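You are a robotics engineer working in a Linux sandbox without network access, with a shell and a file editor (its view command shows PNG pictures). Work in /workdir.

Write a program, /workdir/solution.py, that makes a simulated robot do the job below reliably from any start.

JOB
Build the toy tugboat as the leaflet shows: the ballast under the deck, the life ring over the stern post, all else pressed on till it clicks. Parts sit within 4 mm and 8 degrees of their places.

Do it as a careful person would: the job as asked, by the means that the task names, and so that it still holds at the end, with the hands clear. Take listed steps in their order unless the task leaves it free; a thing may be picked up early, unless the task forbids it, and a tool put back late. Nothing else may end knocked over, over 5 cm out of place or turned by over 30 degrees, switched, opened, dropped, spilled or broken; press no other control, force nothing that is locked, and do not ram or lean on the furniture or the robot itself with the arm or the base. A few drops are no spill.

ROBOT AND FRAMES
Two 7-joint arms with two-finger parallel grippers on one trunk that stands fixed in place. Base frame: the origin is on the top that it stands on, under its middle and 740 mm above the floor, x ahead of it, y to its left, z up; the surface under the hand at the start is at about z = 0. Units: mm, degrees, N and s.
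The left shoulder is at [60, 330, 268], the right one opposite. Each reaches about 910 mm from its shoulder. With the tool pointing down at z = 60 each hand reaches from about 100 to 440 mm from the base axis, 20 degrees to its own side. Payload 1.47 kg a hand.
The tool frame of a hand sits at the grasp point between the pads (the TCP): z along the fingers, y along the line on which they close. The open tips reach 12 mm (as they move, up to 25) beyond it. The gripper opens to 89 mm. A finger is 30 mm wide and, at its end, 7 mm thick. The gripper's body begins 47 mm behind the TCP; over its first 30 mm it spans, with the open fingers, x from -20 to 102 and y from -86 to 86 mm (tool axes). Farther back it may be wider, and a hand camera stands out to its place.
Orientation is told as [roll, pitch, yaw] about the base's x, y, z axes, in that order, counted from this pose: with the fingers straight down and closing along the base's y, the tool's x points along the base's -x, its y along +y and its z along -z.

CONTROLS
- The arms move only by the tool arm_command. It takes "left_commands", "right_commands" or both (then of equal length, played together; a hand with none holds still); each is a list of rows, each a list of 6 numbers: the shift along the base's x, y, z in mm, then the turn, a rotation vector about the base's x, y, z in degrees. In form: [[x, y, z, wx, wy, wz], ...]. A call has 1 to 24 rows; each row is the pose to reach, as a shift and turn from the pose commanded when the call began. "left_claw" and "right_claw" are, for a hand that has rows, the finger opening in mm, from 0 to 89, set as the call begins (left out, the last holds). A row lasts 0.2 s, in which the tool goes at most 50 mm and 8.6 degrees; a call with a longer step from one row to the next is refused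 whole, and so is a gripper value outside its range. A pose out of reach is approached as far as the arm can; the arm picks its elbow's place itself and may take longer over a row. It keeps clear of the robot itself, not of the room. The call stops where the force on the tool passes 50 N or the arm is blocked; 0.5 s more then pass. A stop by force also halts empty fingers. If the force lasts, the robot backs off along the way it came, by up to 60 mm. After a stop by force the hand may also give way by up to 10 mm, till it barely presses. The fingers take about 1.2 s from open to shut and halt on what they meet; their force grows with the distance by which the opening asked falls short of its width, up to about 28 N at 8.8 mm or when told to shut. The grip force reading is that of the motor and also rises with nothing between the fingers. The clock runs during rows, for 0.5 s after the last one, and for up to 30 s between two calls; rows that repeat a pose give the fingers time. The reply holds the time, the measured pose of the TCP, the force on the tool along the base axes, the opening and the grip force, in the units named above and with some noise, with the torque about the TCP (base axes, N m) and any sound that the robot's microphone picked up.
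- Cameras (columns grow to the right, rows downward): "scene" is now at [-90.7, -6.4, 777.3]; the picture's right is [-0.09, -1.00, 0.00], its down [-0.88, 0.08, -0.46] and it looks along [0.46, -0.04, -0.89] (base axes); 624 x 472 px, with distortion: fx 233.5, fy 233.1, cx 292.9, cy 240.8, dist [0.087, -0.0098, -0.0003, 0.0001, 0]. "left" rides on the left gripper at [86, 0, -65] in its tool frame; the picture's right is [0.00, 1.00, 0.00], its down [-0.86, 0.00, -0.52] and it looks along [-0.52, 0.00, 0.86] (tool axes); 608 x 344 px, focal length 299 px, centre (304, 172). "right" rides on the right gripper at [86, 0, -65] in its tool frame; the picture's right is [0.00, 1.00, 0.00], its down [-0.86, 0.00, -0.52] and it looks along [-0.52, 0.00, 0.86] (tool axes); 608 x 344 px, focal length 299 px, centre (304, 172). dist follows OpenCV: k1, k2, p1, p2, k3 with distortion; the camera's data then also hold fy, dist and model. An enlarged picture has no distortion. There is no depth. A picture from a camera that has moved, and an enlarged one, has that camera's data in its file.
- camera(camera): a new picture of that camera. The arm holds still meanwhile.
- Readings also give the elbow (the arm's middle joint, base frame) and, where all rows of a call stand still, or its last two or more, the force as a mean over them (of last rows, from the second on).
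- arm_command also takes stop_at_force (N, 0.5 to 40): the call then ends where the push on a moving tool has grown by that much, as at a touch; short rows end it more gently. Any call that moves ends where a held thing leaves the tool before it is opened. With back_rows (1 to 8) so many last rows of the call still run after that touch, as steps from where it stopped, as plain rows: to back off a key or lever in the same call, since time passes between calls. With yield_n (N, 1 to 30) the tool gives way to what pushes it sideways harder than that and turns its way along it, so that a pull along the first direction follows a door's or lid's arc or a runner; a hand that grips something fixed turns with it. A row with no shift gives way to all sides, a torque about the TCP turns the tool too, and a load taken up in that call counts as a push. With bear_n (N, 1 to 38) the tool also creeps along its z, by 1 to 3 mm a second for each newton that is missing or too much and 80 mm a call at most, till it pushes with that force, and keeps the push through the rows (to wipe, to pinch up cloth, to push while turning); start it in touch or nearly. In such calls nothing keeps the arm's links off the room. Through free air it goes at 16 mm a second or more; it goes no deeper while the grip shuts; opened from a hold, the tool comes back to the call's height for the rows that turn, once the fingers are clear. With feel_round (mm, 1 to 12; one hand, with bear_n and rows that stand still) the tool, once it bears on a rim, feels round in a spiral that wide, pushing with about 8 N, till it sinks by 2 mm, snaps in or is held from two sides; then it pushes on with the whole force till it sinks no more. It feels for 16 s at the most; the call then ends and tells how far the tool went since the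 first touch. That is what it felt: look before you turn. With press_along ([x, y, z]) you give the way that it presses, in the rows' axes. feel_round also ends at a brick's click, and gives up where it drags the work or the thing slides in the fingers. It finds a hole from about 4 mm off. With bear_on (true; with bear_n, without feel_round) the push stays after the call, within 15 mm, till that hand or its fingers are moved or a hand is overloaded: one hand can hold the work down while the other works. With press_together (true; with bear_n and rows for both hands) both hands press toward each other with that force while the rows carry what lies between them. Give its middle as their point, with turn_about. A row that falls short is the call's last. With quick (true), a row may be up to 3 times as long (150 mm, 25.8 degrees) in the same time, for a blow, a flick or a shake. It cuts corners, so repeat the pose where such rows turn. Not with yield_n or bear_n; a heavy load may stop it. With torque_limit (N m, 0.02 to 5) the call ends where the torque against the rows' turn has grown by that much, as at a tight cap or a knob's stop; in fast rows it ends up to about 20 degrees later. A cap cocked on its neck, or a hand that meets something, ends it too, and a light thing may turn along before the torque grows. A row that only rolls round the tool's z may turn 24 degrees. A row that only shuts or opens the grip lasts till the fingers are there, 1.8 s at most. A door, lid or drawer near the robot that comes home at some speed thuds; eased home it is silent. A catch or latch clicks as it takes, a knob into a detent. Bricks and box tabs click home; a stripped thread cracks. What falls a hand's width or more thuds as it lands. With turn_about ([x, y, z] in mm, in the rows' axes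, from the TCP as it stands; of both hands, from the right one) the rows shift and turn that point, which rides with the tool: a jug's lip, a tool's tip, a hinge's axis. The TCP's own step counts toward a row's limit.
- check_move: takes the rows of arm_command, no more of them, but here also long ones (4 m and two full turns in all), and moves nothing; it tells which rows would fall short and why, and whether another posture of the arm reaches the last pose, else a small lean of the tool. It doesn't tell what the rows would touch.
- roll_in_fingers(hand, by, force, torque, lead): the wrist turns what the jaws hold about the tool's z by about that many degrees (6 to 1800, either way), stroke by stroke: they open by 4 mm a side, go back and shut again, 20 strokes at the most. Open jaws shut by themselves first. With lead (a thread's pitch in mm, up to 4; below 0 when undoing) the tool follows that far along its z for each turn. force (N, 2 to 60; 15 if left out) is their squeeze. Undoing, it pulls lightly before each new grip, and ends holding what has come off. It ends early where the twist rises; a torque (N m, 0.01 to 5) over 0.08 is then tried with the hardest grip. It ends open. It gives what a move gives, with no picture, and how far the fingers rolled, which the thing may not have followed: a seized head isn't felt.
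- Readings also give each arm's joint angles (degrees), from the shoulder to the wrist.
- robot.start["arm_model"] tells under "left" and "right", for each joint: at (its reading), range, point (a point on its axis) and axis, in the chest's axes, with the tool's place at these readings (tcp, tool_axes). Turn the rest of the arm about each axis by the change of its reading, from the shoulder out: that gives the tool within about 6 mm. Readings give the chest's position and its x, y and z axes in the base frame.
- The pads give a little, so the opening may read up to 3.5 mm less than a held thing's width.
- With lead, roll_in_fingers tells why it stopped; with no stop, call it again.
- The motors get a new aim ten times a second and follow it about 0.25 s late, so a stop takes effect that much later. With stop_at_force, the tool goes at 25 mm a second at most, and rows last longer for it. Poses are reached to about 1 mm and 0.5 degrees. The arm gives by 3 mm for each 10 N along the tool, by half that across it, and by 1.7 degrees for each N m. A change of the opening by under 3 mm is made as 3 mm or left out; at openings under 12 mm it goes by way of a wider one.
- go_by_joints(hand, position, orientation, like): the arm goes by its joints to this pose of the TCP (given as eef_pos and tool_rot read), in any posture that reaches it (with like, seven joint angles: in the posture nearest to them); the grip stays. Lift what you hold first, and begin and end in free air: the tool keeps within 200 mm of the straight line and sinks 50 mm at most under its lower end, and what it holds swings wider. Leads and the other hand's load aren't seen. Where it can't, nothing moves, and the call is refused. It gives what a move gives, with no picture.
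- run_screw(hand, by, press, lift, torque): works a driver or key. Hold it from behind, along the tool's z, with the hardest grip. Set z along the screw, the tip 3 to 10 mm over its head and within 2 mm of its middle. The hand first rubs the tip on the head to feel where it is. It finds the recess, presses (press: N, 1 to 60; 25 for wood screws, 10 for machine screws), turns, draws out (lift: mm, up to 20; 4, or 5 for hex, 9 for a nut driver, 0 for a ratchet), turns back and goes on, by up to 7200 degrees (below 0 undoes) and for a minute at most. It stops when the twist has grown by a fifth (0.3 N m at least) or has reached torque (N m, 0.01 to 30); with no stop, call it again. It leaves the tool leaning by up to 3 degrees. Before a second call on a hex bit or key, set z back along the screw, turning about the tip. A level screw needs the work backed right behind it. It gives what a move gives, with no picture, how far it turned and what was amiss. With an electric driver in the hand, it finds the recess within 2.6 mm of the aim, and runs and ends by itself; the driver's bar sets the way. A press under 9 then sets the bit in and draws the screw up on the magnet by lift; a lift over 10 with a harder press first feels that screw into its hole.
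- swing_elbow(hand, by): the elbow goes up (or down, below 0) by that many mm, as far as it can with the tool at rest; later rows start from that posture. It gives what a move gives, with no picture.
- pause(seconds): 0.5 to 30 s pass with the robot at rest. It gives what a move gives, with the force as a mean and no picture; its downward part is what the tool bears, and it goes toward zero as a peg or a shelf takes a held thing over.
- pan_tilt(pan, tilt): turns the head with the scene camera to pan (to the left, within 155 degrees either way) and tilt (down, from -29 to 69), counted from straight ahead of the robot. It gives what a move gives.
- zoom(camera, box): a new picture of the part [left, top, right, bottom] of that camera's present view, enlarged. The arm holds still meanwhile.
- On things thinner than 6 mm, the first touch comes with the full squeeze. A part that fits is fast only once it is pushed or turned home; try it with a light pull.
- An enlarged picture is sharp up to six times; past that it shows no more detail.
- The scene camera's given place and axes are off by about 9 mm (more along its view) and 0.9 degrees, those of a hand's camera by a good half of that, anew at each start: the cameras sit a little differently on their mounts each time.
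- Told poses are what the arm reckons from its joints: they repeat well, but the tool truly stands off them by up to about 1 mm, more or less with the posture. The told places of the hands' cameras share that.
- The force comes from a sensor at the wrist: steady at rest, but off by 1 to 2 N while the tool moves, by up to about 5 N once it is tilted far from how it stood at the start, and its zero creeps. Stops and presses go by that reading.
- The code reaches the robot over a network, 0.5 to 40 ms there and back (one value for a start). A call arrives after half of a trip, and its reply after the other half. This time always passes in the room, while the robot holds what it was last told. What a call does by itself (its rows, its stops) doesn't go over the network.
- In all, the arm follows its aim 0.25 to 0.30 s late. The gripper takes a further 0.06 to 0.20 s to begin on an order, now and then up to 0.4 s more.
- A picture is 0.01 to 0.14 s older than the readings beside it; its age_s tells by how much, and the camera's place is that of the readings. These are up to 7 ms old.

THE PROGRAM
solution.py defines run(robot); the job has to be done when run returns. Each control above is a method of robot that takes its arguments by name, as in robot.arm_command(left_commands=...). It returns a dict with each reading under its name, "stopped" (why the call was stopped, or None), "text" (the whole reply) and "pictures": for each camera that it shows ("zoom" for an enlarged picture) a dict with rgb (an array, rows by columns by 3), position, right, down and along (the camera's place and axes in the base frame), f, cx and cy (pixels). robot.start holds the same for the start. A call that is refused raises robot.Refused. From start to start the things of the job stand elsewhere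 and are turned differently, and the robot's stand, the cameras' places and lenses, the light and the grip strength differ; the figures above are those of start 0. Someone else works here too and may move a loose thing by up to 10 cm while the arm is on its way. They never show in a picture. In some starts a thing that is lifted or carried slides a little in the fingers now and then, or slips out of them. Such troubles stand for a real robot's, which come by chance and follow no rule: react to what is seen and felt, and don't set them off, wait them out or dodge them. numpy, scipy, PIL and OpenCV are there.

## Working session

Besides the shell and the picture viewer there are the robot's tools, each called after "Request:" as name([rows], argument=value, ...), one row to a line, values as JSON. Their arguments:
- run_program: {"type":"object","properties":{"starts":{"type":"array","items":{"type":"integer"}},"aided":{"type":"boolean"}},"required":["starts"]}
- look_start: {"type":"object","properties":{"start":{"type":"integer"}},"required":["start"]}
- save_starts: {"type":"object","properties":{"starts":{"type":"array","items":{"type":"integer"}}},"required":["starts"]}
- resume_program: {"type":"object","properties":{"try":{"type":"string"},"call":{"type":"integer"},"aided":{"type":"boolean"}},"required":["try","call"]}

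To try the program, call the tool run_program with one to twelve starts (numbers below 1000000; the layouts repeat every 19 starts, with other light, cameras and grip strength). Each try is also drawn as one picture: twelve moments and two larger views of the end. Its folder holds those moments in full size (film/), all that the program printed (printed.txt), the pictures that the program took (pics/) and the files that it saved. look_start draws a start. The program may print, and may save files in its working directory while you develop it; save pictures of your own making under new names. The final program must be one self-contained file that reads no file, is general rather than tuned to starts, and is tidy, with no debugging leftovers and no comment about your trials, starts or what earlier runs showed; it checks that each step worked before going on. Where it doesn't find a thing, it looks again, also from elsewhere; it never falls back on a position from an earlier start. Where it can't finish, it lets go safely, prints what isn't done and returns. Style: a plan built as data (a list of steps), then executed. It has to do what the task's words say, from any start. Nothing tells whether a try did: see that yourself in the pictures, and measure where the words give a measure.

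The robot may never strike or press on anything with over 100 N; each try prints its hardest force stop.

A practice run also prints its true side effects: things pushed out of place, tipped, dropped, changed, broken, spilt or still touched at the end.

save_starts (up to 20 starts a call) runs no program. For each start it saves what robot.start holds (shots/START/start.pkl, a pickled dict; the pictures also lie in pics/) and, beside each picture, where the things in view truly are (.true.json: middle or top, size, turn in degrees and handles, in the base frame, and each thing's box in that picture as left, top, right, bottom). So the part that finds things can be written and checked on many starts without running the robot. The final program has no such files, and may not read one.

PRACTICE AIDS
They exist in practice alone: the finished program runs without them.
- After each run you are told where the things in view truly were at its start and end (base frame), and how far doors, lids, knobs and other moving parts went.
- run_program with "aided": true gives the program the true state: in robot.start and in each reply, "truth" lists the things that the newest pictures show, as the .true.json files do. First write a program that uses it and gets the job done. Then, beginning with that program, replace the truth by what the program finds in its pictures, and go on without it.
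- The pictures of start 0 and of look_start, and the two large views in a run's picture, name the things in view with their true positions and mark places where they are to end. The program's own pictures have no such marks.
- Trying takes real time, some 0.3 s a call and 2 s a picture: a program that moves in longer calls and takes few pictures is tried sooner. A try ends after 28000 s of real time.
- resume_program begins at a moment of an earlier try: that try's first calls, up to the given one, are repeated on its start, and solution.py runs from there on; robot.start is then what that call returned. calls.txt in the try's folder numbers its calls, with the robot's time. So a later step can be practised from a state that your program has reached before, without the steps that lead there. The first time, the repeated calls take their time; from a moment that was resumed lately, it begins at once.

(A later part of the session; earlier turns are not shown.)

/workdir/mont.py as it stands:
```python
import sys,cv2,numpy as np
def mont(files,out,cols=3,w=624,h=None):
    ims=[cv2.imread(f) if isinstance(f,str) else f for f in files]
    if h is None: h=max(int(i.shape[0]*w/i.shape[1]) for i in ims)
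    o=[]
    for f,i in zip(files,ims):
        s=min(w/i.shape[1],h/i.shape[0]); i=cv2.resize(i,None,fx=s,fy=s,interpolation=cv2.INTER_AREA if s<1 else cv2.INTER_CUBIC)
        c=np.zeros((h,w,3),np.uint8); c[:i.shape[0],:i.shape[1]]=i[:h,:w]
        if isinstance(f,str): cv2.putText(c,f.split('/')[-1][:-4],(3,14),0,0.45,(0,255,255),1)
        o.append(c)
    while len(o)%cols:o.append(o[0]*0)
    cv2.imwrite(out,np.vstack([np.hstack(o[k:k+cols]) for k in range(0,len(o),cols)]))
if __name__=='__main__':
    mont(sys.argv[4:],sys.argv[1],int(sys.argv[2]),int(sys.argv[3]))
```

```bash
cd /workdir && cat src/30_vision.py
```

```text
# ---------------------------------------------------------------- measuring in pictures

DOWN = np.diag([-1.0, 1.0, -1.0, 1.0])
CAMERA_MOUNT = np.array([[0, -0.856, -0.517, 86.2], [1, 0, 0, 0], [0, -0.517, 0.856, -64.0], [0, 0, 0, 1]])
FINGER_WIDTH = 30.0
FIXED = 1e-4    # the spread of a measure that a fit may not change


def finger_reach(gap):
    """How far the finger tips reach beyond the TCP; the fingers swing on links of 55 mm."""
    return np.sqrt(55.0 ** 2 - (gap / 2 - 9.0) ** 2) - 30.0


def finger_shapes(gap):
    """Both fingers in the tool's frame, a little larger than they are but for their pads."""
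    tip = finger_reach(gap)
    return [Solid([(oblong(FINGER_WIDTH + 3, thick, 0.3, 0, side * (gap / 2 + 0.8 + thick / 2)), tip - back)
                   for thick, back in ((42, 75), (9, -1.5))]) for side in (-1, 1)]


class View:
    """A hand camera's picture. The hand's `correction` leads from the place that the robot tells to the true one."""

    def __init__(self, picture, hand):
        self.hand, self.gap, self.tcp = hand, hand.gap, hand.reading("eef_pos")
        self.rgb = picture["rgb"]
        self.lab = cv2.cvtColor(self.rgb.astype(np.float32) / 255, cv2.COLOR_RGB2Lab)
        self.f, self.centre = picture["f"], np.array([picture["cx"], picture["cy"]]) - 0.5
        self.told = np.eye(4)
        self.told[:3, :3] = Rotation.from_matrix(
            np.c_[picture["right"], picture["down"], picture["along"]]).as_matrix()
        self.told[:3, 3] = picture["position"]

    @property
    def pose(self):
        return self.told @ self.hand.correction

    @property
    def tool(self):
        return self.told @ inverse(self.hand.mount)

    @property
    def fingers(self):
        return finger_shapes(self.gap), self.tool

    def project(self, points):
        local = carry(inverse(self.pose), points)
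        return local[..., :2] / np.maximum(local[..., 2:], 1.0) * self.f + self.centre

    def rays(self, pixels):
        flat = (np.asarray(pixels, float) - self.centre) / self.f
        return np.concatenate([flat, np.ones_like(flat[..., :1])], -1)

    def point_at(self, pixel, height):
        eye, ray = self.pose[:3, 3], self.pose[:3, :3] @ self.rays(pixel)
        return eye + ray * (height - eye[2]) / min(ray[2], -0.05)

    def inside(self, pixels, border=0):
        return ((pixels >= border) & (pixels <= np.array(self.rgb.shape[1::-1]) - 1 - border)).all(-1)

    def scale(self, pose):
        """Pixels to the millimetre at a thing."""
        return self.f / max(carry(inverse(self.pose), pose[:3, 3])[2], 60.0)

    def hidden(self, points, things, margin=0.3):
        hidden = np.zeros(len(points), bool)
        for shape, pose in things:
            back = inverse(pose)
            eye, local = carry(back, self.pose[:3, 3]), carry(back, points)
            covered = np.any([body.hides(eye, local, margin) for body in solids(shape)], 0)
            for body in shape:
                if isinstance(body, Rim) and body.floor is not None:
                    covered &= ~body.shows(eye, local)
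            hidden |= covered
        return hidden

    def outline(self, shape, pose, others=(), step=1.5):
        """Points on a thing's visible edges, in its own frame, with their pixels and the edges' normals."""
        eye = carry(inverse(pose), self.pose[:3, 3])
        lines = np.vstack([body.lines(eye) for body in shape])
        ends = np.cumsum(np.linalg.norm(lines[:, 1] - lines[:, 0], axis=1))
        marks = np.arange(step / 2, ends[-1], step)
        index = np.searchsorted(ends, marks)
        along = unit(lines[index, 1] - lines[index, 0])
        points = lines[index, 1] - along * (ends[index] - marks)[:, None]
        placed = carry(pose, points)
        pixels = self.project(placed)
        normals = unit(self.project(carry(pose, points + 0.1 * along)) - pixels)[:, ::-1] * [1, -1]
        keep = (self.inside(pixels, 4) & ~self.hidden(placed, [(shape, pose)], -0.25)
                & ~self.hidden(placed, [self.fingers, *others]))
        return points[keep], pixels[keep], normals[keep]

    def edges(self, pixels, normals, reach):
        """How far along each normal the likeliest edge lies, and how clear it is (0: none)."""
        steps = np.arange(-reach - 4, reach + 4.01, 0.5)
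        profile = 0
        for side in (-1.5, 0, 1.5):
            samples = (pixels + side * normals[:, ::-1] * [1, -1])[:, None] + steps[:, None] * normals[:, None]
            profile = profile + cv2.remap(self.lab, samples.astype(np.float32), None, cv2.INTER_CUBIC,
                                          borderMode=cv2.BORDER_REPLICATE) / 3
        slope = 2 * np.linalg.norm(gaussian_filter1d(profile, 1.8, axis=1, order=1), axis=2)
        peaks = ((slope >= np.roll(slope, 1, 1)) & (slope > np.roll(slope, -1, 1))
                 & (np.abs(steps) <= reach) & (slope > 0.9))
        merit = peaks * np.sqrt(slope) * np.exp(-0.5 * (steps / (0.6 * reach)) ** 2)
        rows, best = np.arange(len(pixels)), np.clip(merit.argmax(1), 1, len(steps) - 2)
        before, at, after = (slope[rows, best + k] for k in (-1, 0, 1))
        offsets = steps[best] + 0.25 * (before - after) / np.minimum(before - 2 * at + after, -1e-6)
        clear = (merit.max(1) > 0) * np.minimum(at / 5, 1)
        return np.where(clear > 0, offsets, 0), clear

    def match(self, shape, pose, others, reach):
        """Model points with the planes of sight (camera axes) in which the picture shows their edges."""
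        points, pixels, normals = self.outline(shape, pose, others)
        if not len(points):
            return points, points, np.zeros(0)
        offsets, weights = self.edges(pixels, normals, max(1.5, reach * self.scale(pose)))
        found = pixels + offsets[:, None] * normals
        return points, unit(np.cross(self.rays(found), self.rays(found + normals[:, ::-1] * [1, -1]))), weights

    def align(self, shape, pose, others, reach):
        """The shift of up to `reach` mm, in pixels, that lays the most of an outline on edges, and its score."""
        _, pixels, normals = self.outline(shape, pose, others, step=2.0)
        if len(pixels) < 10:
            return np.zeros(2), 0.0
        shrink = min(1.0, 1.4 / self.scale(pose))
        small = cv2.GaussianBlur(cv2.resize(self.lab, None, fx=shrink, fy=shrink, interpolation=cv2.INTER_AREA),
                                 (0, 0), 0.8) * np.float32([0.6, 1, 1])
        span = int(reach * self.scale(pose) * shrink) + 1
        slopes = [np.pad(np.gradient(small, axis=axis), ((span, span + 1), (span, span + 1), (0, 0)))
                  for axis in (1, 0)]
        score = np.zeros((2 * span + 1, 2 * span + 1))
        for (u, v), (nu, nv) in zip(np.round((pixels + 0.5) * shrink - 0.5).astype(int), normals):
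            gu, gv = (slope[v:v + 2 * span + 1, u:u + 2 * span + 1] for slope in slopes)
            across = np.linalg.norm(gu * nu + gv * nv, axis=2) - np.linalg.norm(gu * nv - gv * nu, axis=2)
            score += np.tanh(across / 3)
        v, u = np.unravel_index(score.argmax(), score.shape)
        return (np.array([u, v]) - span) / shrink, score.max() / len(pixels)

    def slide(self, pose, shift, normal=(0, 0, 1)):
        """The pose moved within a plane so that it shifts by so many pixels."""
        eye = self.pose[:3, 3]
        ray = self.pose[:3, :3] @ self.rays(self.project(pose[:3, 3]) + shift)
        return shifted(pose, eye + ray * ((pose[:3, 3] - eye) @ normal) / (ray @ normal) - pose[:3, 3])


def motion_rows(planes, points, basis):
    """How the distances of points from planes grow as the points shift and turn in a basis."""
    axes = basis[:3, :3]
    return np.c_[planes @ axes, np.cross(points - basis[:3, 3], planes) @ axes * np.pi / 180]


def fit(views, shape, pose, spread, others=(), basis=None, prior=None, reaches=(2.5, 1.5, 1.0, 0.6), camera=None):
    """Fits a thing's edges to pictures. Gives its pose and the share of its outline that lies on edges.

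    `spread` tells how far it may be off `prior` along and about the axes of `basis`; with `camera`, the
    same for the camera on its hand, which is then corrected as well."""
    prior = pose if prior is None else prior
    basis = prior if basis is None else basis
    hand = views[0].hand
    stiffness = 1 / np.r_[spread, camera or np.full(6, FIXED)] ** 2
    share = 0.0
    for reach in np.maximum(reaches, 1.0 / max(view.scale(pose) for view in views)):
        matches = [view.match(shape, pose, others, reach) for view in views]
        if sum(len(points) for points, _, _ in matches) < 12:
            return pose, 0.0
        for _ in range(4):
            moved = pose @ inverse(prior) @ basis
            rows, errors = [], []
            for view, (points, planes, _) in zip(views, matches):
                eye, placed = view.pose, carry(pose, points)
                planes = planes @ eye[:3, :3].T
                rows.append(np.c_[motion_rows(planes, placed, moved), -motion_rows(planes, placed, eye)])
                errors.append(((placed - eye[:3, 3]) * planes).sum(1))
            rows, errors = np.vstack(rows), np.concatenate(errors)
            clear = np.concatenate([weights for _, _, weights in matches])
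            weights = clear / (1 + (3 * errors / reach) ** 2) / 0.3 ** 2
            off = inverse(basis) @ moved
            drift = np.r_[off[:3, 3], turn_of(off), np.zeros(6)]
            if camera:
                drift[6:] = np.r_[hand.correction[:3, 3], turn_of(hand.correction)]
            step = -np.linalg.solve(rows.T * weights @ rows + np.diag(stiffness),
                                    rows.T * weights @ errors + stiffness * drift)
            pose = moved @ frame(step[:3], step[3:6]) @ inverse(moved) @ pose
            if camera:
                hand.correction = hand.correction @ frame(step[6:9], step[9:])
        share = np.mean((clear > 0) & (np.abs(errors) < 0.8 * reach))
    return pose, share


def best_of(fits):
    return max(fits, key=lambda found: found[1])


def likeliest(views, thing, fits, others):
    """Of fits that show a thing from different sides, the one that explains the most edges."""
    return max(fits, key=lambda found: (found[1] - 0.6) * sum(len(view.outline(thing.shape, found[0], others)[0])
                                                              for view in views))


def pivoted(thing, pose, turn):
    """A thing's pose after a turn about its middle."""
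    middle = carry(pose, thing.middle)
    return frame(middle, turn) @ shifted(pose, -middle)


def flattened(thing, pose, floor):
    """The pose at rest on the floor that comes nearest to a pose."""
    middle = carry(pose, thing.middle)
    lying = min((lying @ level(0, 0, 0, yaw) for lying in thing.lyings for yaw in thing.same_at),
                key=lambda lying: angle_between(lying, pose))
    return level(*middle[:2], floor(middle), turn_of(pose @ inverse(lying))[2]) @ lying


def fit_on_floor(views, thing, pose, others):
    spins = lean_of(pose) > 1 or thing.same_at is not ANY_WAY
    return fit(views, thing.shape, pose, [5, 5, FIXED, FIXED, FIXED, 5 if spins else FIXED], others,
               frame(carry(pose, thing.middle)), reaches=(4, 2.5, 1.5, 1.0, 0.6))


def measure(view, thing, pose, others, reach=8.0):
    """A thing's pose when it has slid or turned a little on what it rests on, and the share that fits."""
    return fit_on_floor([view], thing, view.slide(pose, view.align(thing.shape, pose, others, reach)[0]), others)


def measure_widely(view, thing, pose, others, reach=20.0, span=15):
    """The same for a thing that may be farther off, and turned by up to `span`."""
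    found = measure(view, thing, pose, others)
    if found[1] > 0.8:
        return found
    return best_of([found, *(measure(view, thing, pivoted(thing, pose, (0, 0, yaw)), others, reach)
                             for yaw in range(-span, span + 1, 5))])


def measure_freely(views, thing, guess, others, floor):
    """A thing's pose however it leans, from pictures taken on several sides, and the share that fits."""
    def aligned(pose, reach):
        middle, total, normal, moment = carry(pose, thing.middle), 0, 1e-3 * np.eye(3), 0
        for view in views:
            shift, score = view.align(thing.shape, pose, others, reach)
            ray = unit(view.pose[:3, :3] @ view.rays(view.project(middle) + shift))
            across = max(score, 0) * (np.eye(3) - np.outer(ray, ray))
            total, normal, moment = total + score, normal + across, moment + across @ (view.pose[:3, 3] - middle)
        return shifted(pose, np.linalg.solve(normal, moment)), total

    def best(poses, reach, count):
        return [pose for pose, _ in sorted((aligned(pose, reach) for pose in poses), key=lambda a: -a[1])[:count]]

    shift = carry(guess, thing.middle)
    guesses = best([guess, *(shifted(lying, shift - carry(lying, thing.middle)) for lying in thing.lyings)], 20, 6)
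    for step in (16, 8):
        turns = [(0, 0, 0), (0, 0, -step / 2), (0, 0, step / 2), *np.c_[circle(step, corners=6), np.zeros(6)]]
        guesses = [best([pivoted(thing, guess, turn) for turn in turns], step / 2, 1)[0] for guess in guesses]
    fits = [fit(views, thing.shape, guess, [5, 5, 5, 10, 10, 10], others, frame(carry(guess, thing.middle)),
                reaches=(5, 4, 2.5, 1.5, 1.0, 0.6)) for guess in guesses]
    free = likeliest(views, thing, fits, others)
    flat = fit_on_floor(views, thing, flattened(thing, free[0], floor), others)
    alike = np.linalg.norm(carry(flat[0], thing.points) - carry(free[0], thing.points), axis=1).max() < 2.2
    return (flat[0], max(flat[1], free[1])) if alike or flat[1] > free[1] - 0.05 else free


def trace(view, thing, pose):
    """Where a thing's outline lies best on edges, within a hand's width of a pose and turned a little from it."""
    poses = [pivoted(thing, pose, (0, 0, yaw)) for yaw in ((0,) if thing.same_at is ANY_WAY else range(-48, 49, 6))]
    pose, (shift, _) = max(((pose, view.align(thing.shape, pose, (), 110)) for pose in poses), key=lambda a: a[1][1])
    return view.slide(pose, shift)


def measure_slip(view, thing, pose, others):
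    """A held part's pose and the share that fits. It may have slid down, or moved any way between the pads."""
    def best_fit(guesses, spread, axes):
        guesses = sorted(guesses, key=lambda guess: -view.align(thing.shape, guess, others, 0.5)[1])
        return best_of(fit([view], thing.shape, guess, spread, others, shifted(axes, carry(guess, thing.middle)))
                       for guess in (pose, *guesses[:3]))

    spin = 3 if thing is BALLAST else FIXED
    slid = best_fit([raised(pose, slip) for slip in range(-14, 15)], [FIXED, FIXED, 2, FIXED, FIXED, spin], np.eye(4))
    if slid[1] > 0.88:
        return slid
    axes = frame(turn=turn_of(view.tool))
    pads = shifted(axes, view.tool[:3, 3] + (finger_reach(view.gap) - 8) * axes[:3, 2])
    moved = best_fit([pads @ frame((x, 0, z), (0, pivot, 0)) @ inverse(pads) @ pose
                      for x, z, pivot in grid((-3, 0, 3), range(-9, 10, 3), (-16, -8, 0, 8, 16))],
                     [1, 0.1, 2, FIXED, 4, spin], axes)
    return moved if moved[1] > slid[1] + 0.08 else slid


def gaze(view, pose, others):
    """The yaw at which the sailor's two dark eyes look, or None if the picture doesn't show both."""
    radius, height = EYES_AT
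    eye = view.pose[:3, 3] - pose[:3, 3]
    yaws = np.degrees(np.arctan2(eye[1], eye[0])) + np.arange(-70, 71)
    band = grid(np.radians(yaws), height + np.arange(-1.5, 1.1, 0.25))
    points = pose[:3, 3] + np.c_[radius * np.cos(band[:, 0]), radius * np.sin(band[:, 0]), band[:, 1]]
    light = cv2.remap(view.lab[..., 0], view.project(points).astype(np.float32)[None], None, cv2.INTER_LINEAR)
    light = gaussian_filter1d(light.reshape(len(yaws), -1), 2, axis=0)
    dark = (1 - light / (median_filter(light, (41, 1), mode="reflect") + 1)).max(1)
    dark[view.hidden(points, [view.fingers, *others]).reshape(len(yaws), -1).any(1)] = 0
    both = np.minimum(dark[:-EYES_APART], dark[EYES_APART:])
    if both.max() < 0.3:
        return None
    side = 1 if both.argmax() < len(both) / 2 else -1
    nearer = np.abs(yaws - yaws[both.argmax() + EYES_APART * (side > 0)]) <= 14
    return np.average(yaws, weights=nearer * (dark > 0.6 * dark[nearer].max())) - side * EYES_APART / 2
```

```bash
cd /workdir && sed -n 345,412p src/60_job.py; cat src/50_table.py src/36_relief.py; cat /tmp/a.py; cat dev/pic.py
```

```text
            yield seats, np.zeros(len(seats)), part.steepest
        seating = strains_at(seats).min(1, keepdims=True)
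        goals, prospects, strains = rated([level(0, 0, 0, yaw) for yaw in range(0, 360, 30)],
                                          np.minimum(seating, 10) + barred(grasps, part.steepest))
        yield goals, prospects, np.inf
        onward = (strains + prospects[:, None]).min(1, keepdims=True)
        if mount:
            yield seats, np.zeros(len(seats)), np.inf
            onward = np.minimum(onward, seating + 4)
        lying = [max((pose @ level(0, 0, 0, yaw) for yaw in part.same_at), key=lambda p: p[2, :3] @ place[2, :3])
                 for pose in part.lyings[::2] if 45 < lean_of(pose) < 135]
        if lying:
            yield *rated(lying, onward)[:2], np.inf

    def above(self, part, goal):
        """A part's pose over a goal, clear of the boat."""
        lowest = carry(goal, part.points)[:, 2].min()
        return raised(goal, max(self.table.top() + 6 - lowest, part.entry + 22))

    def choose_grasp(self, part, mount):
        """The hand and grasp that suit a part's place and its goal best, with the way there."""
        place, grasps, relief = self.table.places[part], grasps_of(part), self.table.relief(part)
        takes = place @ np.array([grasp.tool for grasp in grasps])
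        costs = {hand: grasp_strains(hand.arm, grasps, place, relief) + [grasp.cost for grasp in grasps]
                 + 0.7 * self.is_parked(hand) for hand in self.hands}
        for hand, tried in self.tried[part]:
            costs[hand] += [(distance(take, tried) < 25) * (1.5 + 3 * (angle_between(take, tried) < 20))
                            for take in takes]
        for goals, prospects, steepest in self.goal_sets(part, place, mount, relief):
            options = [(*option, hand) for hand in self.hands for option in transfers(
                hand.arm, grasps, costs[hand] + barred(grasps, steepest), goals, prospects, relief)]
            refused = []
            for cost, grasp, goal, hand in sorted(options, key=lambda option: option[0]):
                take, put = place @ grasp.tool, goal @ grasp.tool
                if cost > 27 or len(refused) > 15:
                    break
                if any(hand is other and angle_between(take, a) < 16 and distance(put, b) < 50
                       and angle_between(put, b) < 31 for other, a, b in refused):
                    continue
                self.make_way(hand)
                carried = self.outline(hand, grasp.width, carry(inverse(grasp.tool), part.points))
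                way = self.find_way(hand, [(raised(take, 60), take, self.outline(hand, grasp.width)),
                                           (self.above(part, goal) @ grasp.tool, put, carried)], relief)
                if way is not None:
                    return hand, grasp, way
                refused.append((hand, take, put))
        if part in self.hints:
            with suppress(Setback):
                self.drag(part)
        self.lose(part, f"no hand can take the {part.name} where it lies")

    def point_at(self, hand, crown, relief):
        """Brings the tips of the shut fingers 45 mm over a point. Gives the pose in which they touch it."""
        poses = hand.arm.poses_at(crown, (-14, -7, 0, 7, 14, 21, 28))
        twist, tilt = hand.arm.stances(poses)[:, 3:5].round().T
        tips = np.c_[np.sign(tilt) * (FINGER_WIDTH / 2 - 1), 0 * tilt, 0 * tilt + finger_reach(0)]
        poses[:, :3, 3] -= (poses[:, :3, :3] @ tips[..., None])[..., 0]
        costs = strain(hand.arm, raised(poses, 1), 0, relief) + np.abs(twist - hand.arm.stances(hand.pose)[3]) / 60
        hand.grip(0)
        self.visit(hand, raised(poses, 45), costs)
        return raised(hand.pose, -45)

    def drag(self, part):
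        """Draws a part toward free ground under the finger tips."""
        place, relief = self.table.places[part], self.table.relief(part)
        points, pulls = carry(place, part.points), np.c_[circle(35, corners=12), np.zeros(12)]
        swept = points + pulls[:, None, None] * np.array([0.3, 0.6, 1])[:, None, None]
        crowding = sum(np.maximum(relief.under(heights, swept) - swept[..., 2], 0).mean((1, 2))

# ---------------------------------------------------------------- what is known of the table

class Table:
    """Where the trays, the hull and the loose parts are, and which parts are on the boat."""

    def __init__(self):
        self.unknown = np.full(MAP_CELLS, TALLEST, np.float32)
        self.trays, self.places, self.mounted = [], {}, []
        self.faced = set()    # the round parts of which it is known where their front is

    def seat(self, part):
        return self.places[HULL] @ frame(part.seat)

    def seats(self, part):
        return [self.seat(part) @ level(0, 0, 0, yaw) for yaw in (ONE_WAY if part in self.faced else part.same_at)]

    def is_seated(self, part):
        place = self.places[part]
        return any(distance(place, seat) < 3.5 and angle_between(place, seat) < 8 for seat in self.seats(part))

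    def add_to_boat(self, part):
        self.places.pop(part, None)
        self.mounted.append(part)

    def missing(self):
        return [part for part in PARTS if part not in self.mounted]

    def model(self, thing):
        """A thing as it looks now: the hull is one with all that has clicked onto it."""
        if thing is not HULL:
            return thing
        bodies = [body.moved(np.array(part.seat)) for part in self.mounted if part.clicks
                  for body in part.shape if body.points[:, 2].max() > 0]
        return replace(HULL, shape=HULL.shape + bodies)

    def boat(self):
        if HULL not in self.places:
            return []
        return [(HULL, self.places[HULL])] + [(part, self.seat(part)) for part in self.mounted]

    def things(self, but=None):
        loose = [(thing, pose) for thing, pose in self.places.items() if thing is not HULL]
        return [(thing, pose) for thing, pose in self.boat() + loose if thing is not but]

    def around(self, thing):
        """The shapes that may hide a thing."""
        return [(other.shape, pose) for other, pose in self.things(thing)
                if not (thing is HULL and other in self.mounted and other.clicks)]

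    def relief(self, but=None):
        return Relief(self.unknown, [(TRAY, pose) for pose in self.trays] + self.things(but))

    def top(self):
        """The height over which a hand passes the boat and all loose parts, wherever they stand."""
        return 12 + max([HULL.height] + [part.seat[2] + part.height for part in self.mounted])

    def floors(self, thing):
        """A function that tells how high a thing rests at a place."""
        if thing in (HULL, TRAY):
            return lambda place: 0.0
        relief = Relief(0 * self.unknown, [(TRAY, pose) for pose in self.trays] + self.boat())
        spots = grid(range(-8, 9, 4), range(-8, 9, 4))
        return lambda place: float(np.median(relief.under(relief.exact, place[:2] + spots)))

    def sightings(self, sights, things, least=0.8):
        """The clear sightings of some things as (score, pose, view, thing); the best first."""
        found = []
        for thing in things:
            floor = self.floors(thing)
            found += [(score, pose, sight.view, thing) for sight in sights
                      for score, pose in sight.sightings(thing, floor) if score > least]
        return sorted(found, key=lambda sighting: -sighting[0])

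    def leads(self, sights, part, hint):
        """Poses in which a lost part may lie: where its colour shows, and where its outline does near a hint."""
        leads = [pose for _, pose, _, _ in self.sightings(sights, [part], 0.5)
                 if not any(self.is_near(other, carry(pose, part.middle), 12) for other in PARTS)]
        if hint is not None and len(sights) == 1:
            flat = level(*hint[:2, 3], self.floors(part)(hint[:3, 3]), yaw_of(hint))
            leads.insert(0 if part is DECK else len(leads), trace(sights[0].view, part, flat))
        return leads

    def notice(self, sights, but=None):
        """Takes note of whatever shows clearly in the pictures and isn't known to be there."""
        self.notice_trays(sights)
        settled = [but]
        for things, least in (([HULL], 0.65 if self.mounted else 0.8), (self.missing(), 0.8)):
            for _, pose, view, thing in self.sightings(sights, [thing for thing in things if thing is not but], least):
                middle = carry(pose, thing.middle)
                if thing in settled or any(other is not HULL and self.is_near(other, middle, 20) for other in settled):
                    continue
                settled.append(thing)
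                if not self.is_near(thing, middle, 15):
                    self.places[thing] = self.headed(view, thing, pose) if len(thing.same_at) == 1 else pose
                    self.faced.discard(thing)

    def notice_trays(self, sights):
        seen = []
        for _, pose, view, _ in self.sightings(sights, [TRAY]):
            if all(distance(pose, other) > 150 for other in seen):
                seen.append(measure(view, TRAY, pose, ())[0])
        self.trays = seen + [old for old in self.trays if all(distance(old, new) > 150 for new in seen)]

    def is_near(self, thing, point, within):
        return thing in self.places and np.linalg.norm(carry(self.places[thing], thing.middle) - point) < within

    def headed(self, view, thing, pose):
        """The pose of hull or deck, whichever end is the bow."""
        fits = [measure_widely(view, self.model(thing), pose @ level(0, 0, 0, yaw), ()) for yaw in TWO_WAYS]
        return best_of(fits)[0]

    def spots(self, part, near, feet):
        """A few free places on the table where a part can be put down and taken anew."""
        relief, places = self.relief(part), grid(range(100, 640, 20), range(-560, 570, 20))
        radius = np.abs(part.points[:, :2]).max() + 10
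        around = places[:, None] + np.vstack([circle(radius), circle(radius / 2)])
        reach = np.linalg.norm(places[:, None] - np.array(feet)[:, :2], axis=2)
        hull = self.places.get(HULL, frame(near))
        costs = (np.linalg.norm(places - near[:2], axis=1) + np.linalg.norm(places - hull[:2, 3], axis=1)
                 + 6 * np.maximum(260 - reach.min(1), 0) + 2 * np.maximum(reach.max(1) - 560, 0)
                 + relief.under(relief.wide, places[:, None] + circle(90)).mean(1) * 3)
        chosen = []
        for place in places[np.argsort(costs)][relief.under(relief.wide, around).max(1)[np.argsort(costs)] == 0]:
            if len(chosen) < 6 and all(np.linalg.norm(place - other) > 70 for other in chosen):
                chosen.append(place)
        return chosen

# ---------------------------------------------------------------- what stands in the way

TALLEST = 280.0    # the height taken for whatever no picture has shown to be free
MAP_CORNER, MAP_CELLS, CELL = np.array([-210.0, -840.0]), (760, 1120), 1.5


def carve(sights):
    """How high unknown things may stand: space is free where a camera saw through it to the ground."""
    step, levels = 8, np.arange(10.0, TALLEST, 20.0)
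    axes = [corner + CELL * step * (np.arange(cells // step) + 0.5) for corner, cells in zip(MAP_CORNER, MAP_CELLS)]
    points = grid(*axes, levels)
    taken = np.ones(len(points), bool)
    for sight in sights:
        clear = morph(sight.ground, cv2.MORPH_CLOSE, 28 * sight.scale)
        pixels = sight.view.project(points)
        seen = np.flatnonzero(sight.view.inside(pixels))
        columns, rows = pixels[seen].round().astype(int).T
        taken[seen[clear[rows, columns]]] = False
    heights = 20.0 * np.cumprod(taken.reshape(len(axes[0]), len(axes[1]), -1), axis=2).sum(2)
    return np.kron(heights, np.ones((step, step))).astype(np.float32)


class Relief:
    """Heights over the table: as they are, and spread sideways by 10 and by 30 mm."""

    def __init__(self, unknown, things):
        self.exact = unknown.copy()
        for thing, pose in things:
            for body in thing.shape:
                if isinstance(body, Solid) or body.floor is not None:
                    self.paint(body, carry(pose, body.points))
        self.spread = cv2.dilate(self.exact, cv2.getStructuringElement(cv2.MORPH_ELLIPSE, (15, 15)))
        self.wide = cv2.dilate(self.spread, cv2.getStructuringElement(cv2.MORPH_ELLIPSE, (27, 27)))

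    def paint(self, body, points):
        cells = (points[:, :2] - MAP_CORNER) / CELL
        low = np.clip(cells.min(0).astype(int), 0, MAP_CELLS)
        high = np.clip(cells.max(0).astype(int) + 1, 0, MAP_CELLS)
        window = self.exact[low[0]:high[0], low[1]:high[1]]
        planes = ConvexHull(cells).equations
        middles = grid(*(np.arange(a, b) + 0.5 for a, b in zip(low, high)))
        covered = (middles @ planes[:, :2].T + planes[:, 2] <= 0).all(1).reshape(window.shape)
        top = points[:, 2].max()
        if isinstance(body, Solid):
            window[covered] = np.maximum(window[covered], top)
        else:
            window[covered & (window <= top + 0.5)] = body.floor

    @staticmethod
    def under(heights, points):
        cells = np.clip(((points[..., :2] - MAP_CORNER) / CELL).astype(int), 0, np.array(MAP_CELLS) - 1)
        return heights[cells[..., 0], cells[..., 1]]

    def headroom(self, heights, points):
        """By how much each set of points stays above the heights."""
        return (points[..., 2] - self.under(heights, points)).min(-1)
exec(open('/workdir/dev/pic.py').read())
R='027_start1906'; h=pcal(R,['051_zoom','054_zoom','058_zoom','062_zoom'],'right',level(231,-72,0,122)@frame((-2,0,0)))
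t=Table(); t.mounted=[BALLAST,DECK,FUNNEL]; t.places[HULL]=level(228,-71,0,123)@frame((-2,0,0)); t.places[CABIN]=t.seat(CABIN)
ims=[]
for n,gap in (('227_zoom',49),('250_zoom',89),('252_zoom',0)):
    v=pview(R,n,h,gap); p,s=measure_widely(v,t.model(HULL),t.places[HULL],t.around(HULL)); t.places[HULL]=p
    for dz in (0,1,2):
        q,s2=measure(v,CABIN,raised(t.seat(CABIN),dz),t.around(CABIN),3.0); print(n,show(p),round(s,2),dz,show6(inverse(t.seat(CABIN))@q),round(s2,2))
    ims.append(overlay(v,[(CABIN.shape,q)],None))
V=[pview(R,n,h) for n in('237_zoom','241_zoom','245_zoom')]
q,s=measure_freely(V,CABIN,t.seat(CABIN),t.around(CABIN),t.floors(CABIN)); print(show6(inverse(t.seat(CABIN))@q),s)
exec(open('/workdir/dev/d2.py').read().split("if __name__")[0]); import json
def pview(run,name,hand,gap=89):
    j=json.load(open(f'/workdir/runs/{run}/pics/{name}.json')); j['rgb']=cv2.imread(f'/workdir/runs/{run}/pics/{name}.png')[:,:,::-1].copy(); hand.gap=gap
    return View(j,hand)
def pcal(run,names,side,hull):
    h=FH(side,np.eye(4)); V=[pview(run,n,h) for n in names]
    pose,share=fit(V,HULL.shape,hull,[8,8,FIXED,FIXED,FIXED,5],reaches=(16,12,8,5,3,2,1.2,.8,.6),camera=[4,4,8,.6,.6,.6])
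    print('cal',show(pose),share,show6(h.correction)); return h
```

```bash
cd /workdir && cat src/42_planning.py src/20_toy.py; ls runs | tail -20
```

```text
# ---------------------------------------------------------------- choosing grasps and ways

OPEN_BY = 8.0    # how much wider than a part the fingers stand on their way to it
SIDELONG = (15, 22, 30, 45, 60, 68, 75, 82, 90, 105, 112, 120, 135, 150, 158, 165)
PAD_SETTINGS = [(0, 0, False), (180, 0, False), *product((-14, -7, 7, 14), (3,), (False,)),
                *product((-28, -21, -14, 14, 21, 28), (11,), (False,)),
                *product((*SIDELONG, *np.negative(SIDELONG)), (12,), (True,))]


@lru_cache(None)
def finger_points(gap, margin):
    """Points on both fingers, from closed on `gap` to opened a little, in the tool's frame."""
    back, x, out, side = grid((0, 4, 9, 15, 22, 30, 40), np.linspace(-1, 1, 9), (0, 0.5, 1), (-1, 1)).T
    y = gap / 2 + out * (OPEN_BY / 2 + 7 + 0.4 * back + margin)
    return np.c_[x * (FINGER_WIDTH / 2 + margin), side * y, finger_reach(gap) - back]


@lru_cache(None)
def body_points(gap):
    """Points on the gripper's links, body and camera and on the wrist, in the tool's frame."""
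    half = max(58.0, (gap + OPEN_BY) / 2 + 42)
    return np.vstack([grid((-15, 15), (-half + 14, -gap / 2 - 12, gap / 2 + 12, half - 14), (-28,)),
                      grid((-20, 0, 20), np.linspace(-half, half, 11), (-47, -77)),
                      grid((40, 56, 72, 88, 104), (-30, -10, 10, 30), (-45, -72, -100)),
                      *(np.c_[circle(45, corners=14), np.full(14, z)] for z in (-100, -135, -170, -210, -250))])


def strain(arm, poses, gap, relief):
    """How ill poses suit an arm with its fingers `gap` apart: without end where it falls short or hits a thing."""
    fingers, body = carry(poses, finger_points(gap, -0.5)), carry(poses, body_points(gap))
    free = (relief.headroom(relief.exact, fingers) > 0.4) & (relief.headroom(relief.spread, body) > 5)
    costs = np.full(len(poses), np.inf)
    if not free.any():
        return costs
    poses, body = poses[free], body[free]
    joints, shortfall = arm.solve(poses)
    radius = arm.stances(poses)[:, 0]
    slack = np.minimum(joints - arm.limits[:, 0], arm.limits[:, 1] - joints)
    other_foot = np.linalg.norm(poses[:, :2, 3] - arm.foot[:2] * [1, -1], axis=1)
    cost = (0.08 * np.degrees(np.arccos(np.clip(-poses[:, 2, 2], -1, 1))) + 0.5 * (joints[:, 6] / 90) ** 2
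            + (np.maximum(radius - 570, 0) / 60) ** 2 + np.maximum(240 - other_foot, 0) ** 2 / 600
            + np.maximum(8 - slack[:, :6].min(1), 0) / 3
            + sum(price * (relief.headroom(relief.exact, carry(poses, finger_points(gap, margin))) < 0.4)
                  for margin, price in ((1.0, 4.0), (4.0, 1.5)))
            + 1.5 * (relief.headroom(relief.wide, body) < 15))
    clear = relief.headroom(relief.wide, arm.forearm(joints)) > 55
    costs[free] = np.where((shortfall < 1) & (slack[:, 6] > 12) & clear, cost, np.inf)
    return costs


def pad_place(part, grip, tilt, play, on_side):
    """Where the finger tips go on a grip's strip for a tilted tool, as (sideways, height), and how long a stretch
    of it lies within `play` of the pads' middle. Their corners stay off whatever the part could rest on."""
    sine, cosine = np.sin(np.radians(tilt)), np.cos(np.radians(tilt))
    ahead, across = np.array([sine, -cosine]), np.array([cosine, sine])
    rise = FINGER_WIDTH / 2 * abs(sine)
    tips = grid(np.arange(-16, 17), grip.low + rise + np.arange(-24, grip.high - grip.low + 12))
    corners = tips[:, None] + np.outer((-0.5, 0.5), FINGER_WIDTH * across)
    allowed = np.ones(len(tips), bool)
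    if abs(tilt) <= 90:
        allowed &= corners[..., 1].min(1) >= grip.low - 0.01
    if abs(tilt) > 90:
        allowed &= corners[..., 1].max(1) <= part.height - 1
    if on_side:
        allowed &= (np.sign(tilt) * corners[..., 0]).max(1) <= np.abs(part.points[:, :2]).max(0).min() - 1
    strip = grid((0,), np.arange(grip.low + 0.25, grip.high, 0.5)) - tips[:, None]
    depth, side = -strip @ ahead, strip @ across
    covered = (depth >= 2.5 * sine ** 2) & (depth <= 30) & (np.abs(side) <= play + 0.1)
    stretch = np.minimum(0.5 * covered.sum(1), 16) * allowed
    best = np.argmax(stretch - 0.04 * (np.abs(side) * covered).max(1) - 0.03 * (depth * covered).max(1))
    return tips[best], stretch[best]


@dataclass(frozen=True, eq=False)
class Grasp:
    tool: np.ndarray    # the tool's pose in the part's frame
    width: float
    cost: float

    @property
    def lean(self):
        return 180 - lean_of(self.tool)


@lru_cache(None)
def grasps_of(part):
    grasps = []
    for grip, (tilt, play, on_side) in product(part.grips, PAD_SETTINGS):
        (sideways, height), stretch = pad_place(part, grip, tilt, play, on_side)
        tool = frame((sideways, 0, height), (0, -tilt, 0)) @ DOWN @ frame((0, 0, -finger_reach(grip.width)))
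        if stretch >= 3.5:
            cost = 0.1 * (16 - stretch) + 0.9 * max(7.5 - stretch, 0) ** 2 + 0.04 * play + 1.5 * on_side
            dodges = [(-9, 0, 0), (9, 0, 0)] if tilt == 0 else [(0, 0, -5)] if 60 <= abs(tilt) <= 120 else []
            grasps += [Grasp(level(grip.x, 0, 0, yaw) @ tool @ frame(dodge), grip.width, cost + abs(sum(dodge)) / 3)
                       for yaw in grip.yaws for dodge in ((0, 0, 0), *dodges)]
    return grasps


def barred(grasps, steepest):
    return np.array([0 if grasp.lean < steepest else np.inf for grasp in grasps])


def grasp_strains(arm, grasps, poses, relief):
    """The strain of each grasp on a part in the pose that goes with it."""
    tools = poses @ np.array([grasp.tool for grasp in grasps])
    widths, costs = np.array([grasp.width for grasp in grasps]), np.full(len(grasps), np.inf)
    sensible = (tools[:, 2, 2] < -0.05) & (np.abs(tools[:, 2, 1]) < 0.4)
    for width in set(widths[sensible]):
        chosen = sensible & (widths == width)
        distinct, index = np.unique(tools[chosen].round(4), axis=0, return_inverse=True)
        strains = [strain(arm, batch, width, relief) for batch in np.array_split(distinct, 1 + len(distinct) // 500)]
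        costs[chosen] = np.concatenate(strains)[index.ravel()] + 10 * np.abs(tools[chosen, 2, 1])
    return costs


def strain_table(arm, grasps, poses, relief):
    """The strain of every grasp (columns) on a part in every pose (rows)."""
    strains = grasp_strains(arm, grasps * len(poses), np.repeat(poses, len(grasps), axis=0), relief)
    return strains.reshape(len(poses), len(grasps))


def transfers(arm, grasps, costs, goals, prospects, relief):
    """The ways for grasps to take a part to one of the goals, as (cost, grasp, goal)."""
    able, open_goals = np.flatnonzero(np.isfinite(costs)), np.flatnonzero(np.isfinite(prospects))
    if not len(able) or not len(open_goals):
        return []
    totals = strain_table(arm, [grasps[k] for k in able], np.array(goals)[open_goals], relief)
    totals += costs[able] + prospects[open_goals, None]
    return [(totals[j, k], grasps[able[k]], goals[open_goals[j]]) for j, k in np.argwhere(np.isfinite(totals))]


def routes(arm, start, end, points, relief, floor):
    """Ways from pose to pose on which the tool's points pass over everything and over `floor`; the best first."""
    first, last = arm.stances(np.array([start, end]))
    t = np.linspace(0, 1, 41)
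    line = start[:2, 3] + np.outer(t, end[:2, 3] - start[:2, 3]) - arm.foot[:2]
    straight, found = np.linspace(first, last, len(t)), []
    straight[:, 0], straight[:, 1] = np.hypot(*line.T), np.degrees(np.arctan2(line[:, 1], line[:, 0]))
    for middle_radius in (None, 240, 320, 420, 520):
        stances = straight.copy() if middle_radius is None else np.linspace(first, last, len(t))
        if middle_radius is not None:
            stances[:, 0] += (middle_radius - stances[:, 0]) * np.minimum(1, 1.3 * np.sin(np.pi * t))
        along = np.r_[0, np.cumsum(np.linalg.norm(np.diff(arm.poses(stances)[:, :2, 3], axis=0), axis=1))]
        swept = carry(arm.poses(stances), points)
        needed = stances[:, 2] + (np.maximum(relief.under(relief.spread, swept) + 15, floor) - swept[..., 2]).max(1)
        needed = np.maximum(needed, np.maximum(np.r_[needed[1:], 0], np.r_[0, needed[:-1]]))
        apart = np.abs(along - along[:, None]) + 100 * np.abs(t - t[:, None])
        stances[:, 2] = np.maximum(stances[:, 2], (needed - apart + np.minimum(apart, 30)).max(1))
        joints, shortfall = arm.solve(arm.poses(stances[::2]))
        if shortfall.max() < 1 and relief.headroom(relief.wide, arm.forearm(joints)).min() > 55:
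            fine = np.transpose([np.interp(np.linspace(0, 1, 201), t, column) for column in stances.T])
            found.append((along[-1] + 3 * stances[:, 2].max(), arm.poses(fine)))
    return [way for _, way in sorted(found, key=lambda route: route[0])]


def vantages(arm, point, reach, tilts, aside):
    """Poses of the tool from which its camera has a point before it, `reach` away and clear of the fingers."""
    poses = arm.poses_at(point, tilts)
    poses[:, :3, 3] -= poses[:, :3, :3] @ carry(CAMERA_MOUNT, (aside, -0.1 * reach, reach))
    return poses

# ---------------------------------------------------------------- the toy
# A thing's frame lies in the middle of its foot, x toward the bow. The hull's lies under its well.

ONE_WAY, TWO_WAYS, ANY_WAY = (0,), (0, 180), tuple(range(0, 360, 15))
UPRIGHT, ON_END, ON_SIDE, UPSIDE_DOWN = (0, 0, 0), (0, 90, 0), (90, 0, 0), (180, 0, 0)
TRAY_FLOOR = 4.2


@dataclass(frozen=True)
class Grip:
    """An upright strip of a part, from `low` to `high`, on which the pads may close at these yaws."""
    width: float
    low: float
    high: float
    yaws: tuple = ANY_WAY
    x: float = 0.0


@dataclass(frozen=True, eq=False)
class Thing:
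    name: str
    shape: list
    tones: tuple
    same_at: tuple = ONE_WAY     # the yaws at which it is the same
    rests: tuple = (UPRIGHT,)    # the turns in which it can lie
    grips: tuple = ()
    seat: tuple = (0, 0, 0)      # its place on the hull
    entry: float = 0.0           # how high above its seat it meets what guides it there
    clicks: bool = True
    steepest: float = 31.0       # how far the tool may lean as it puts it on its seat
    motley: float = 0.4          # the share of it that may show other colours than its tones

    @cached_property
    def points(self):
        return np.vstack([body.points for body in solids(self.shape)])

    @cached_property
    def height(self):
        return self.points[:, 2].max()

    @cached_property
    def middle(self):
        return np.array([0, 0, self.height / 2])

    @cached_property
    def lyings(self):
        """Its poses at rest over the origin, but for those that only repeat another."""
        poses = []
        for rest in self.rests:
            lying = frame(turn=rest) @ frame(-self.middle)
            lying = raised(lying, -carry(lying, self.points)[:, 2].min())
            on_axis = rest in (UPRIGHT, UPSIDE_DOWN)
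            span = 360 // len(self.same_at) if on_axis else 360
            poses += [level(0, 0, 0, yaw) @ lying for yaw in range(0, span, 15)]
        return poses


TRAY = Thing("tray", [prism(oblong(230, 170, 13), 0, 11, creases=(1,)),
                      Rim(oblong(223, 163, 10), 11, floor=TRAY_FLOOR)], ("mint",), TWO_WAYS)
HULL = Thing("hull", [prism(boat_line(-96, 100, 84, 11), 33.2, 35.7),
                      prism(boat_line(-94, 98, 82, 11), 0, 33, outlined=False),
                      Rim(oblong(60, 40, 0.05), 35.7, floor=16), peg(6, 35.7, 66, -64), peg(3.9, 35.7, 58, 58)],
             ("red",), motley=0.7)
BALLAST = Thing("ballast", [Solid([(oblong(56, 36, 0.5), 0), (oblong(58, 38, 1.5), 1), (oblong(58, 38, 1.5), 7.5),
                                   (oblong(56, 36, 0.5), 8.5)]), peg(7, 8.5, 18.5)],
                ("grey",), TWO_WAYS, (UPRIGHT, ON_END, ON_SIDE, UPSIDE_DOWN),
                (Grip(14, 9.4, 17.5), Grip(38, 1.2, 7.5, TWO_WAYS)), (0, 0, 16), 20, clicks=False, steepest=16)
DECK = Thing("deck", [prism(boat_line(-82, 80, 54, 9), 0, 8.3, creases=(1,)), Rim(circle(6.6, -64), 8.3),
                      Rim(circle(4.5, 58), 8.3), peg(5.9, 8.3, 20, -32), stud(29.6, 21.6, 8.3, 14, 12)],
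             ("wood", "pale"), ONE_WAY, (UPRIGHT,),
             (Grip(54, 1, 8.3, TWO_WAYS, -12), Grip(21.6, 9, 14, TWO_WAYS, 12)), (0, 0, 36.2), 30)
FUNNEL = Thing("funnel", [turned([(12, 0), (12, 42.2)], creases=(0,)), peg(8, 42.2, 49), Rim(circle(6.4), 0)],
               ("yellow",), ANY_WAY, (UPRIGHT, ON_END, UPSIDE_DOWN), (Grip(24, 4, 42),), (-32, 0, 45), 12)
CABIN = Thing("cabin", [prism(oblong(48, 42, 4.6), 0, 26, creases=(0, 1)), stud(23.8, 15.7, 26, 32),
                        Rim(oblong(31, 23, 1), 0)],
              ("white",), TWO_WAYS, (UPRIGHT, ON_END, ON_SIDE, UPSIDE_DOWN),
              (Grip(42, 6, 26, TWO_WAYS), Grip(48, 6, 26, (90, 270))), (12, 0, 45), 6)
SAILOR = Thing("sailor", [turned([(9, 0), (9, 16.8), (5, 22)]), turned([(5, 22), (7, 26), (7, 31)], outlined=False),
                          turned([(7.4, 31), (8.3, 33.3), (7.3, 36)], creases=(2,))],
               ("navy", "white"), ANY_WAY, (UPRIGHT, ON_END), (Grip(18, 4, 16.8),), (58, 0, 45), 13)
RING = Thing("life ring", [turned([(13.8, 0), (16, 2.2), (16, 7.4), (13.8, 9.6)])],
             ("orange",), ANY_WAY, (UPRIGHT,), (Grip(31, 0.9, 7.4),), (-64, 0, 45), 21, clicks=False)
FUNNEL_TOP = Thing("funnel top", [turned([(13, 0), (13, 14)], creases=(1,)), Rim(circle(8.4), 14)],
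                   ("black",), ANY_WAY, (UPRIGHT, ON_END), (Grip(25.4, 2, 14),), (-32, 0, 87), 7)
WHEELHOUSE = Thing("wheelhouse", [prism(oblong(36, 34, 3.8), 0, 24, creases=(0, 1)), stud(24, 15.9, 24, 30),
                                  Rim(oblong(25, 17, 1), 0)],
                   ("blue",), TWO_WAYS, (UPRIGHT, ON_END, ON_SIDE, UPSIDE_DOWN),
                   (Grip(34, 6, 24, TWO_WAYS), Grip(36, 6, 24, (90, 270))), (12, 0, 71), 6)
ROOF = Thing("roof", [prism(oblong(44, 40, 6), 0, 9.5, creases=(1,)), peg(3.9, 9.5, 18)],
             ("red",), TWO_WAYS, (UPRIGHT, ON_END, ON_SIDE),
             (Grip(40, 1.5, 9.5, TWO_WAYS), Grip(44, 1.5, 9.5, (90, 270))), (12, 0, 95), 6)
LAMP = Thing("lamp", [turned([(8, 0), (8, 15.5), (6.6, 20)], creases=(0, 2)), Rim(circle(4.5), 0)],
             ("green",), ANY_WAY, (UPRIGHT, ON_END, UPSIDE_DOWN), (Grip(16, 3, 15.5),), (12, 0, 105), 8)
EYES_AT, EYES_APART = (7.2, 29.0), 44    # the sailor's eyes: their radius and height, and the degrees between them
PARTS = (BALLAST, DECK, FUNNEL, CABIN, SAILOR, RING, FUNNEL_TOP, WHEELHOUSE, ROOF, LAMP)
025_start9
025_start95
026_start100
026_start102
026_start106
026_start110
026_start111
026_start113
026_start78
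026_start9
026_start95
027_start1900
027_start1901
027_start1902
027_start1903
027_start1904
027_start1906
027_start1908
027_start1910
027_start1912
```

```bash
cd /workdir && cat runs/027_start1906/printed.txt; python3 /tmp/a.py; ls runs/027_start1906/pics | tail -40; python3 mont.py /tmp/m.png 3 1500 runs/027_start1906/pics/{227,237,241,245,250,252}_zoom.png
```

```text
Setback: the cabin isn't on its seat.
Setback: the right hand can't get to where it has to.
Setback: the right hand can't get to where it has to.
Setback: the right hand can't get to where it has to.
Setback: the right hand can't get to where it has to.
Setback: the right hand can't get to where it has to.
Setback: the right hand can't get to where it has to.
Setback: the right hand can't get to where it has to.
Setback: the right hand can't get to where it has to.
Setback: the right hand can't get to where it has to.
Gave up at the step 'mount'. Not on the boat: cabin, sailor, life ring, funnel top, wheelhouse, roof, lamp.
cal [230.38 -74.77   0.   122.66   0.  ] 0.9362767410104689 [-0.53 -5.7   3.48 -0.48  0.42  0.02]
227_zoom [228.24 -73.77   0.   123.24   0.  ] 0.97 0 [-1.01  0.69  0.    0.    0.   -1.28] 0.44
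227_zoom [228.24 -73.77   0.   123.24   0.  ] 0.97 1 [-0.36  0.4   1.    0.    0.   -1.05] 0.53
227_zoom [228.24 -73.77   0.   123.24   0.  ] 0.97 2 [ 0.25  0.42  2.    0.   -0.   -1.37] 0.55
250_zoom [228.14 -74.45   0.   123.24   0.  ] 0.96 0 [-0.33  0.62  0.    0.   -0.   -0.95] 0.72
250_zoom [228.14 -74.45   0.   123.24   0.  ] 0.96 1 [-0.12  0.22  1.    0.    0.   -0.48] 0.77
250_zoom [228.14 -74.45   0.   123.24   0.  ] 0.96 2 [ 0.18 -0.41  2.    0.    0.   -0.17] 0.74
252_zoom [228.21 -74.39   0.   123.21   0.  ] 0.96 0 [-0.34  0.83  0.    0.   -0.   -0.8 ] 0.57
252_zoom [228.21 -74.39   0.   123.21   0.  ] 0.96 1 [-0.17  0.36  1.    0.   -0.   -0.56] 0.58
252_zoom [228.21 -74.39   0.   123.21   0.  ] 0.96 2 [ 0.1  -0.17  2.    0.    0.   -0.3 ] 0.58
[ 0.07  0.44  1.35  0.84  0.1  -0.26] 0.8111888111888111
213_zoom.json
213_zoom.png
216_zoom.json
216_zoom.png
220_zoom.json
220_zoom.png
227_zoom.json
227_zoom.png
233_right.json
233_right.png
237_zoom.json
237_zoom.png
238_right.json
238_right.png
241_zoom.json
241_zoom.png
242_right.json
242_right.png
245_zoom.json
245_zoom.png
246_right.json
246_right.png
250_zoom.json
250_zoom.png
252_zoom.json
252_zoom.png
254_zoom.json
254_zoom.png
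256_zoom.json
256_zoom.png
258_zoom.json
258_zoom.png
260_zoom.json
260_zoom.png
262_zoom.json
262_zoom.png
264_zoom.json
264_zoom.png
266_zoom.json
266_zoom.png
```

View /tmp/m.png

```text
read_image /tmp/m.png failed: ret.returncode=1, ret.stderr=b'convert: the picture is 4500x1696 pixels; each side may be at most 4096\n'
```

```bash
cd /workdir && python3 mont.py /tmp/m.png 3 560 runs/027_start1906/pics/{227,237,241,245,250,252}_zoom.png
```

```text
(no output)
```

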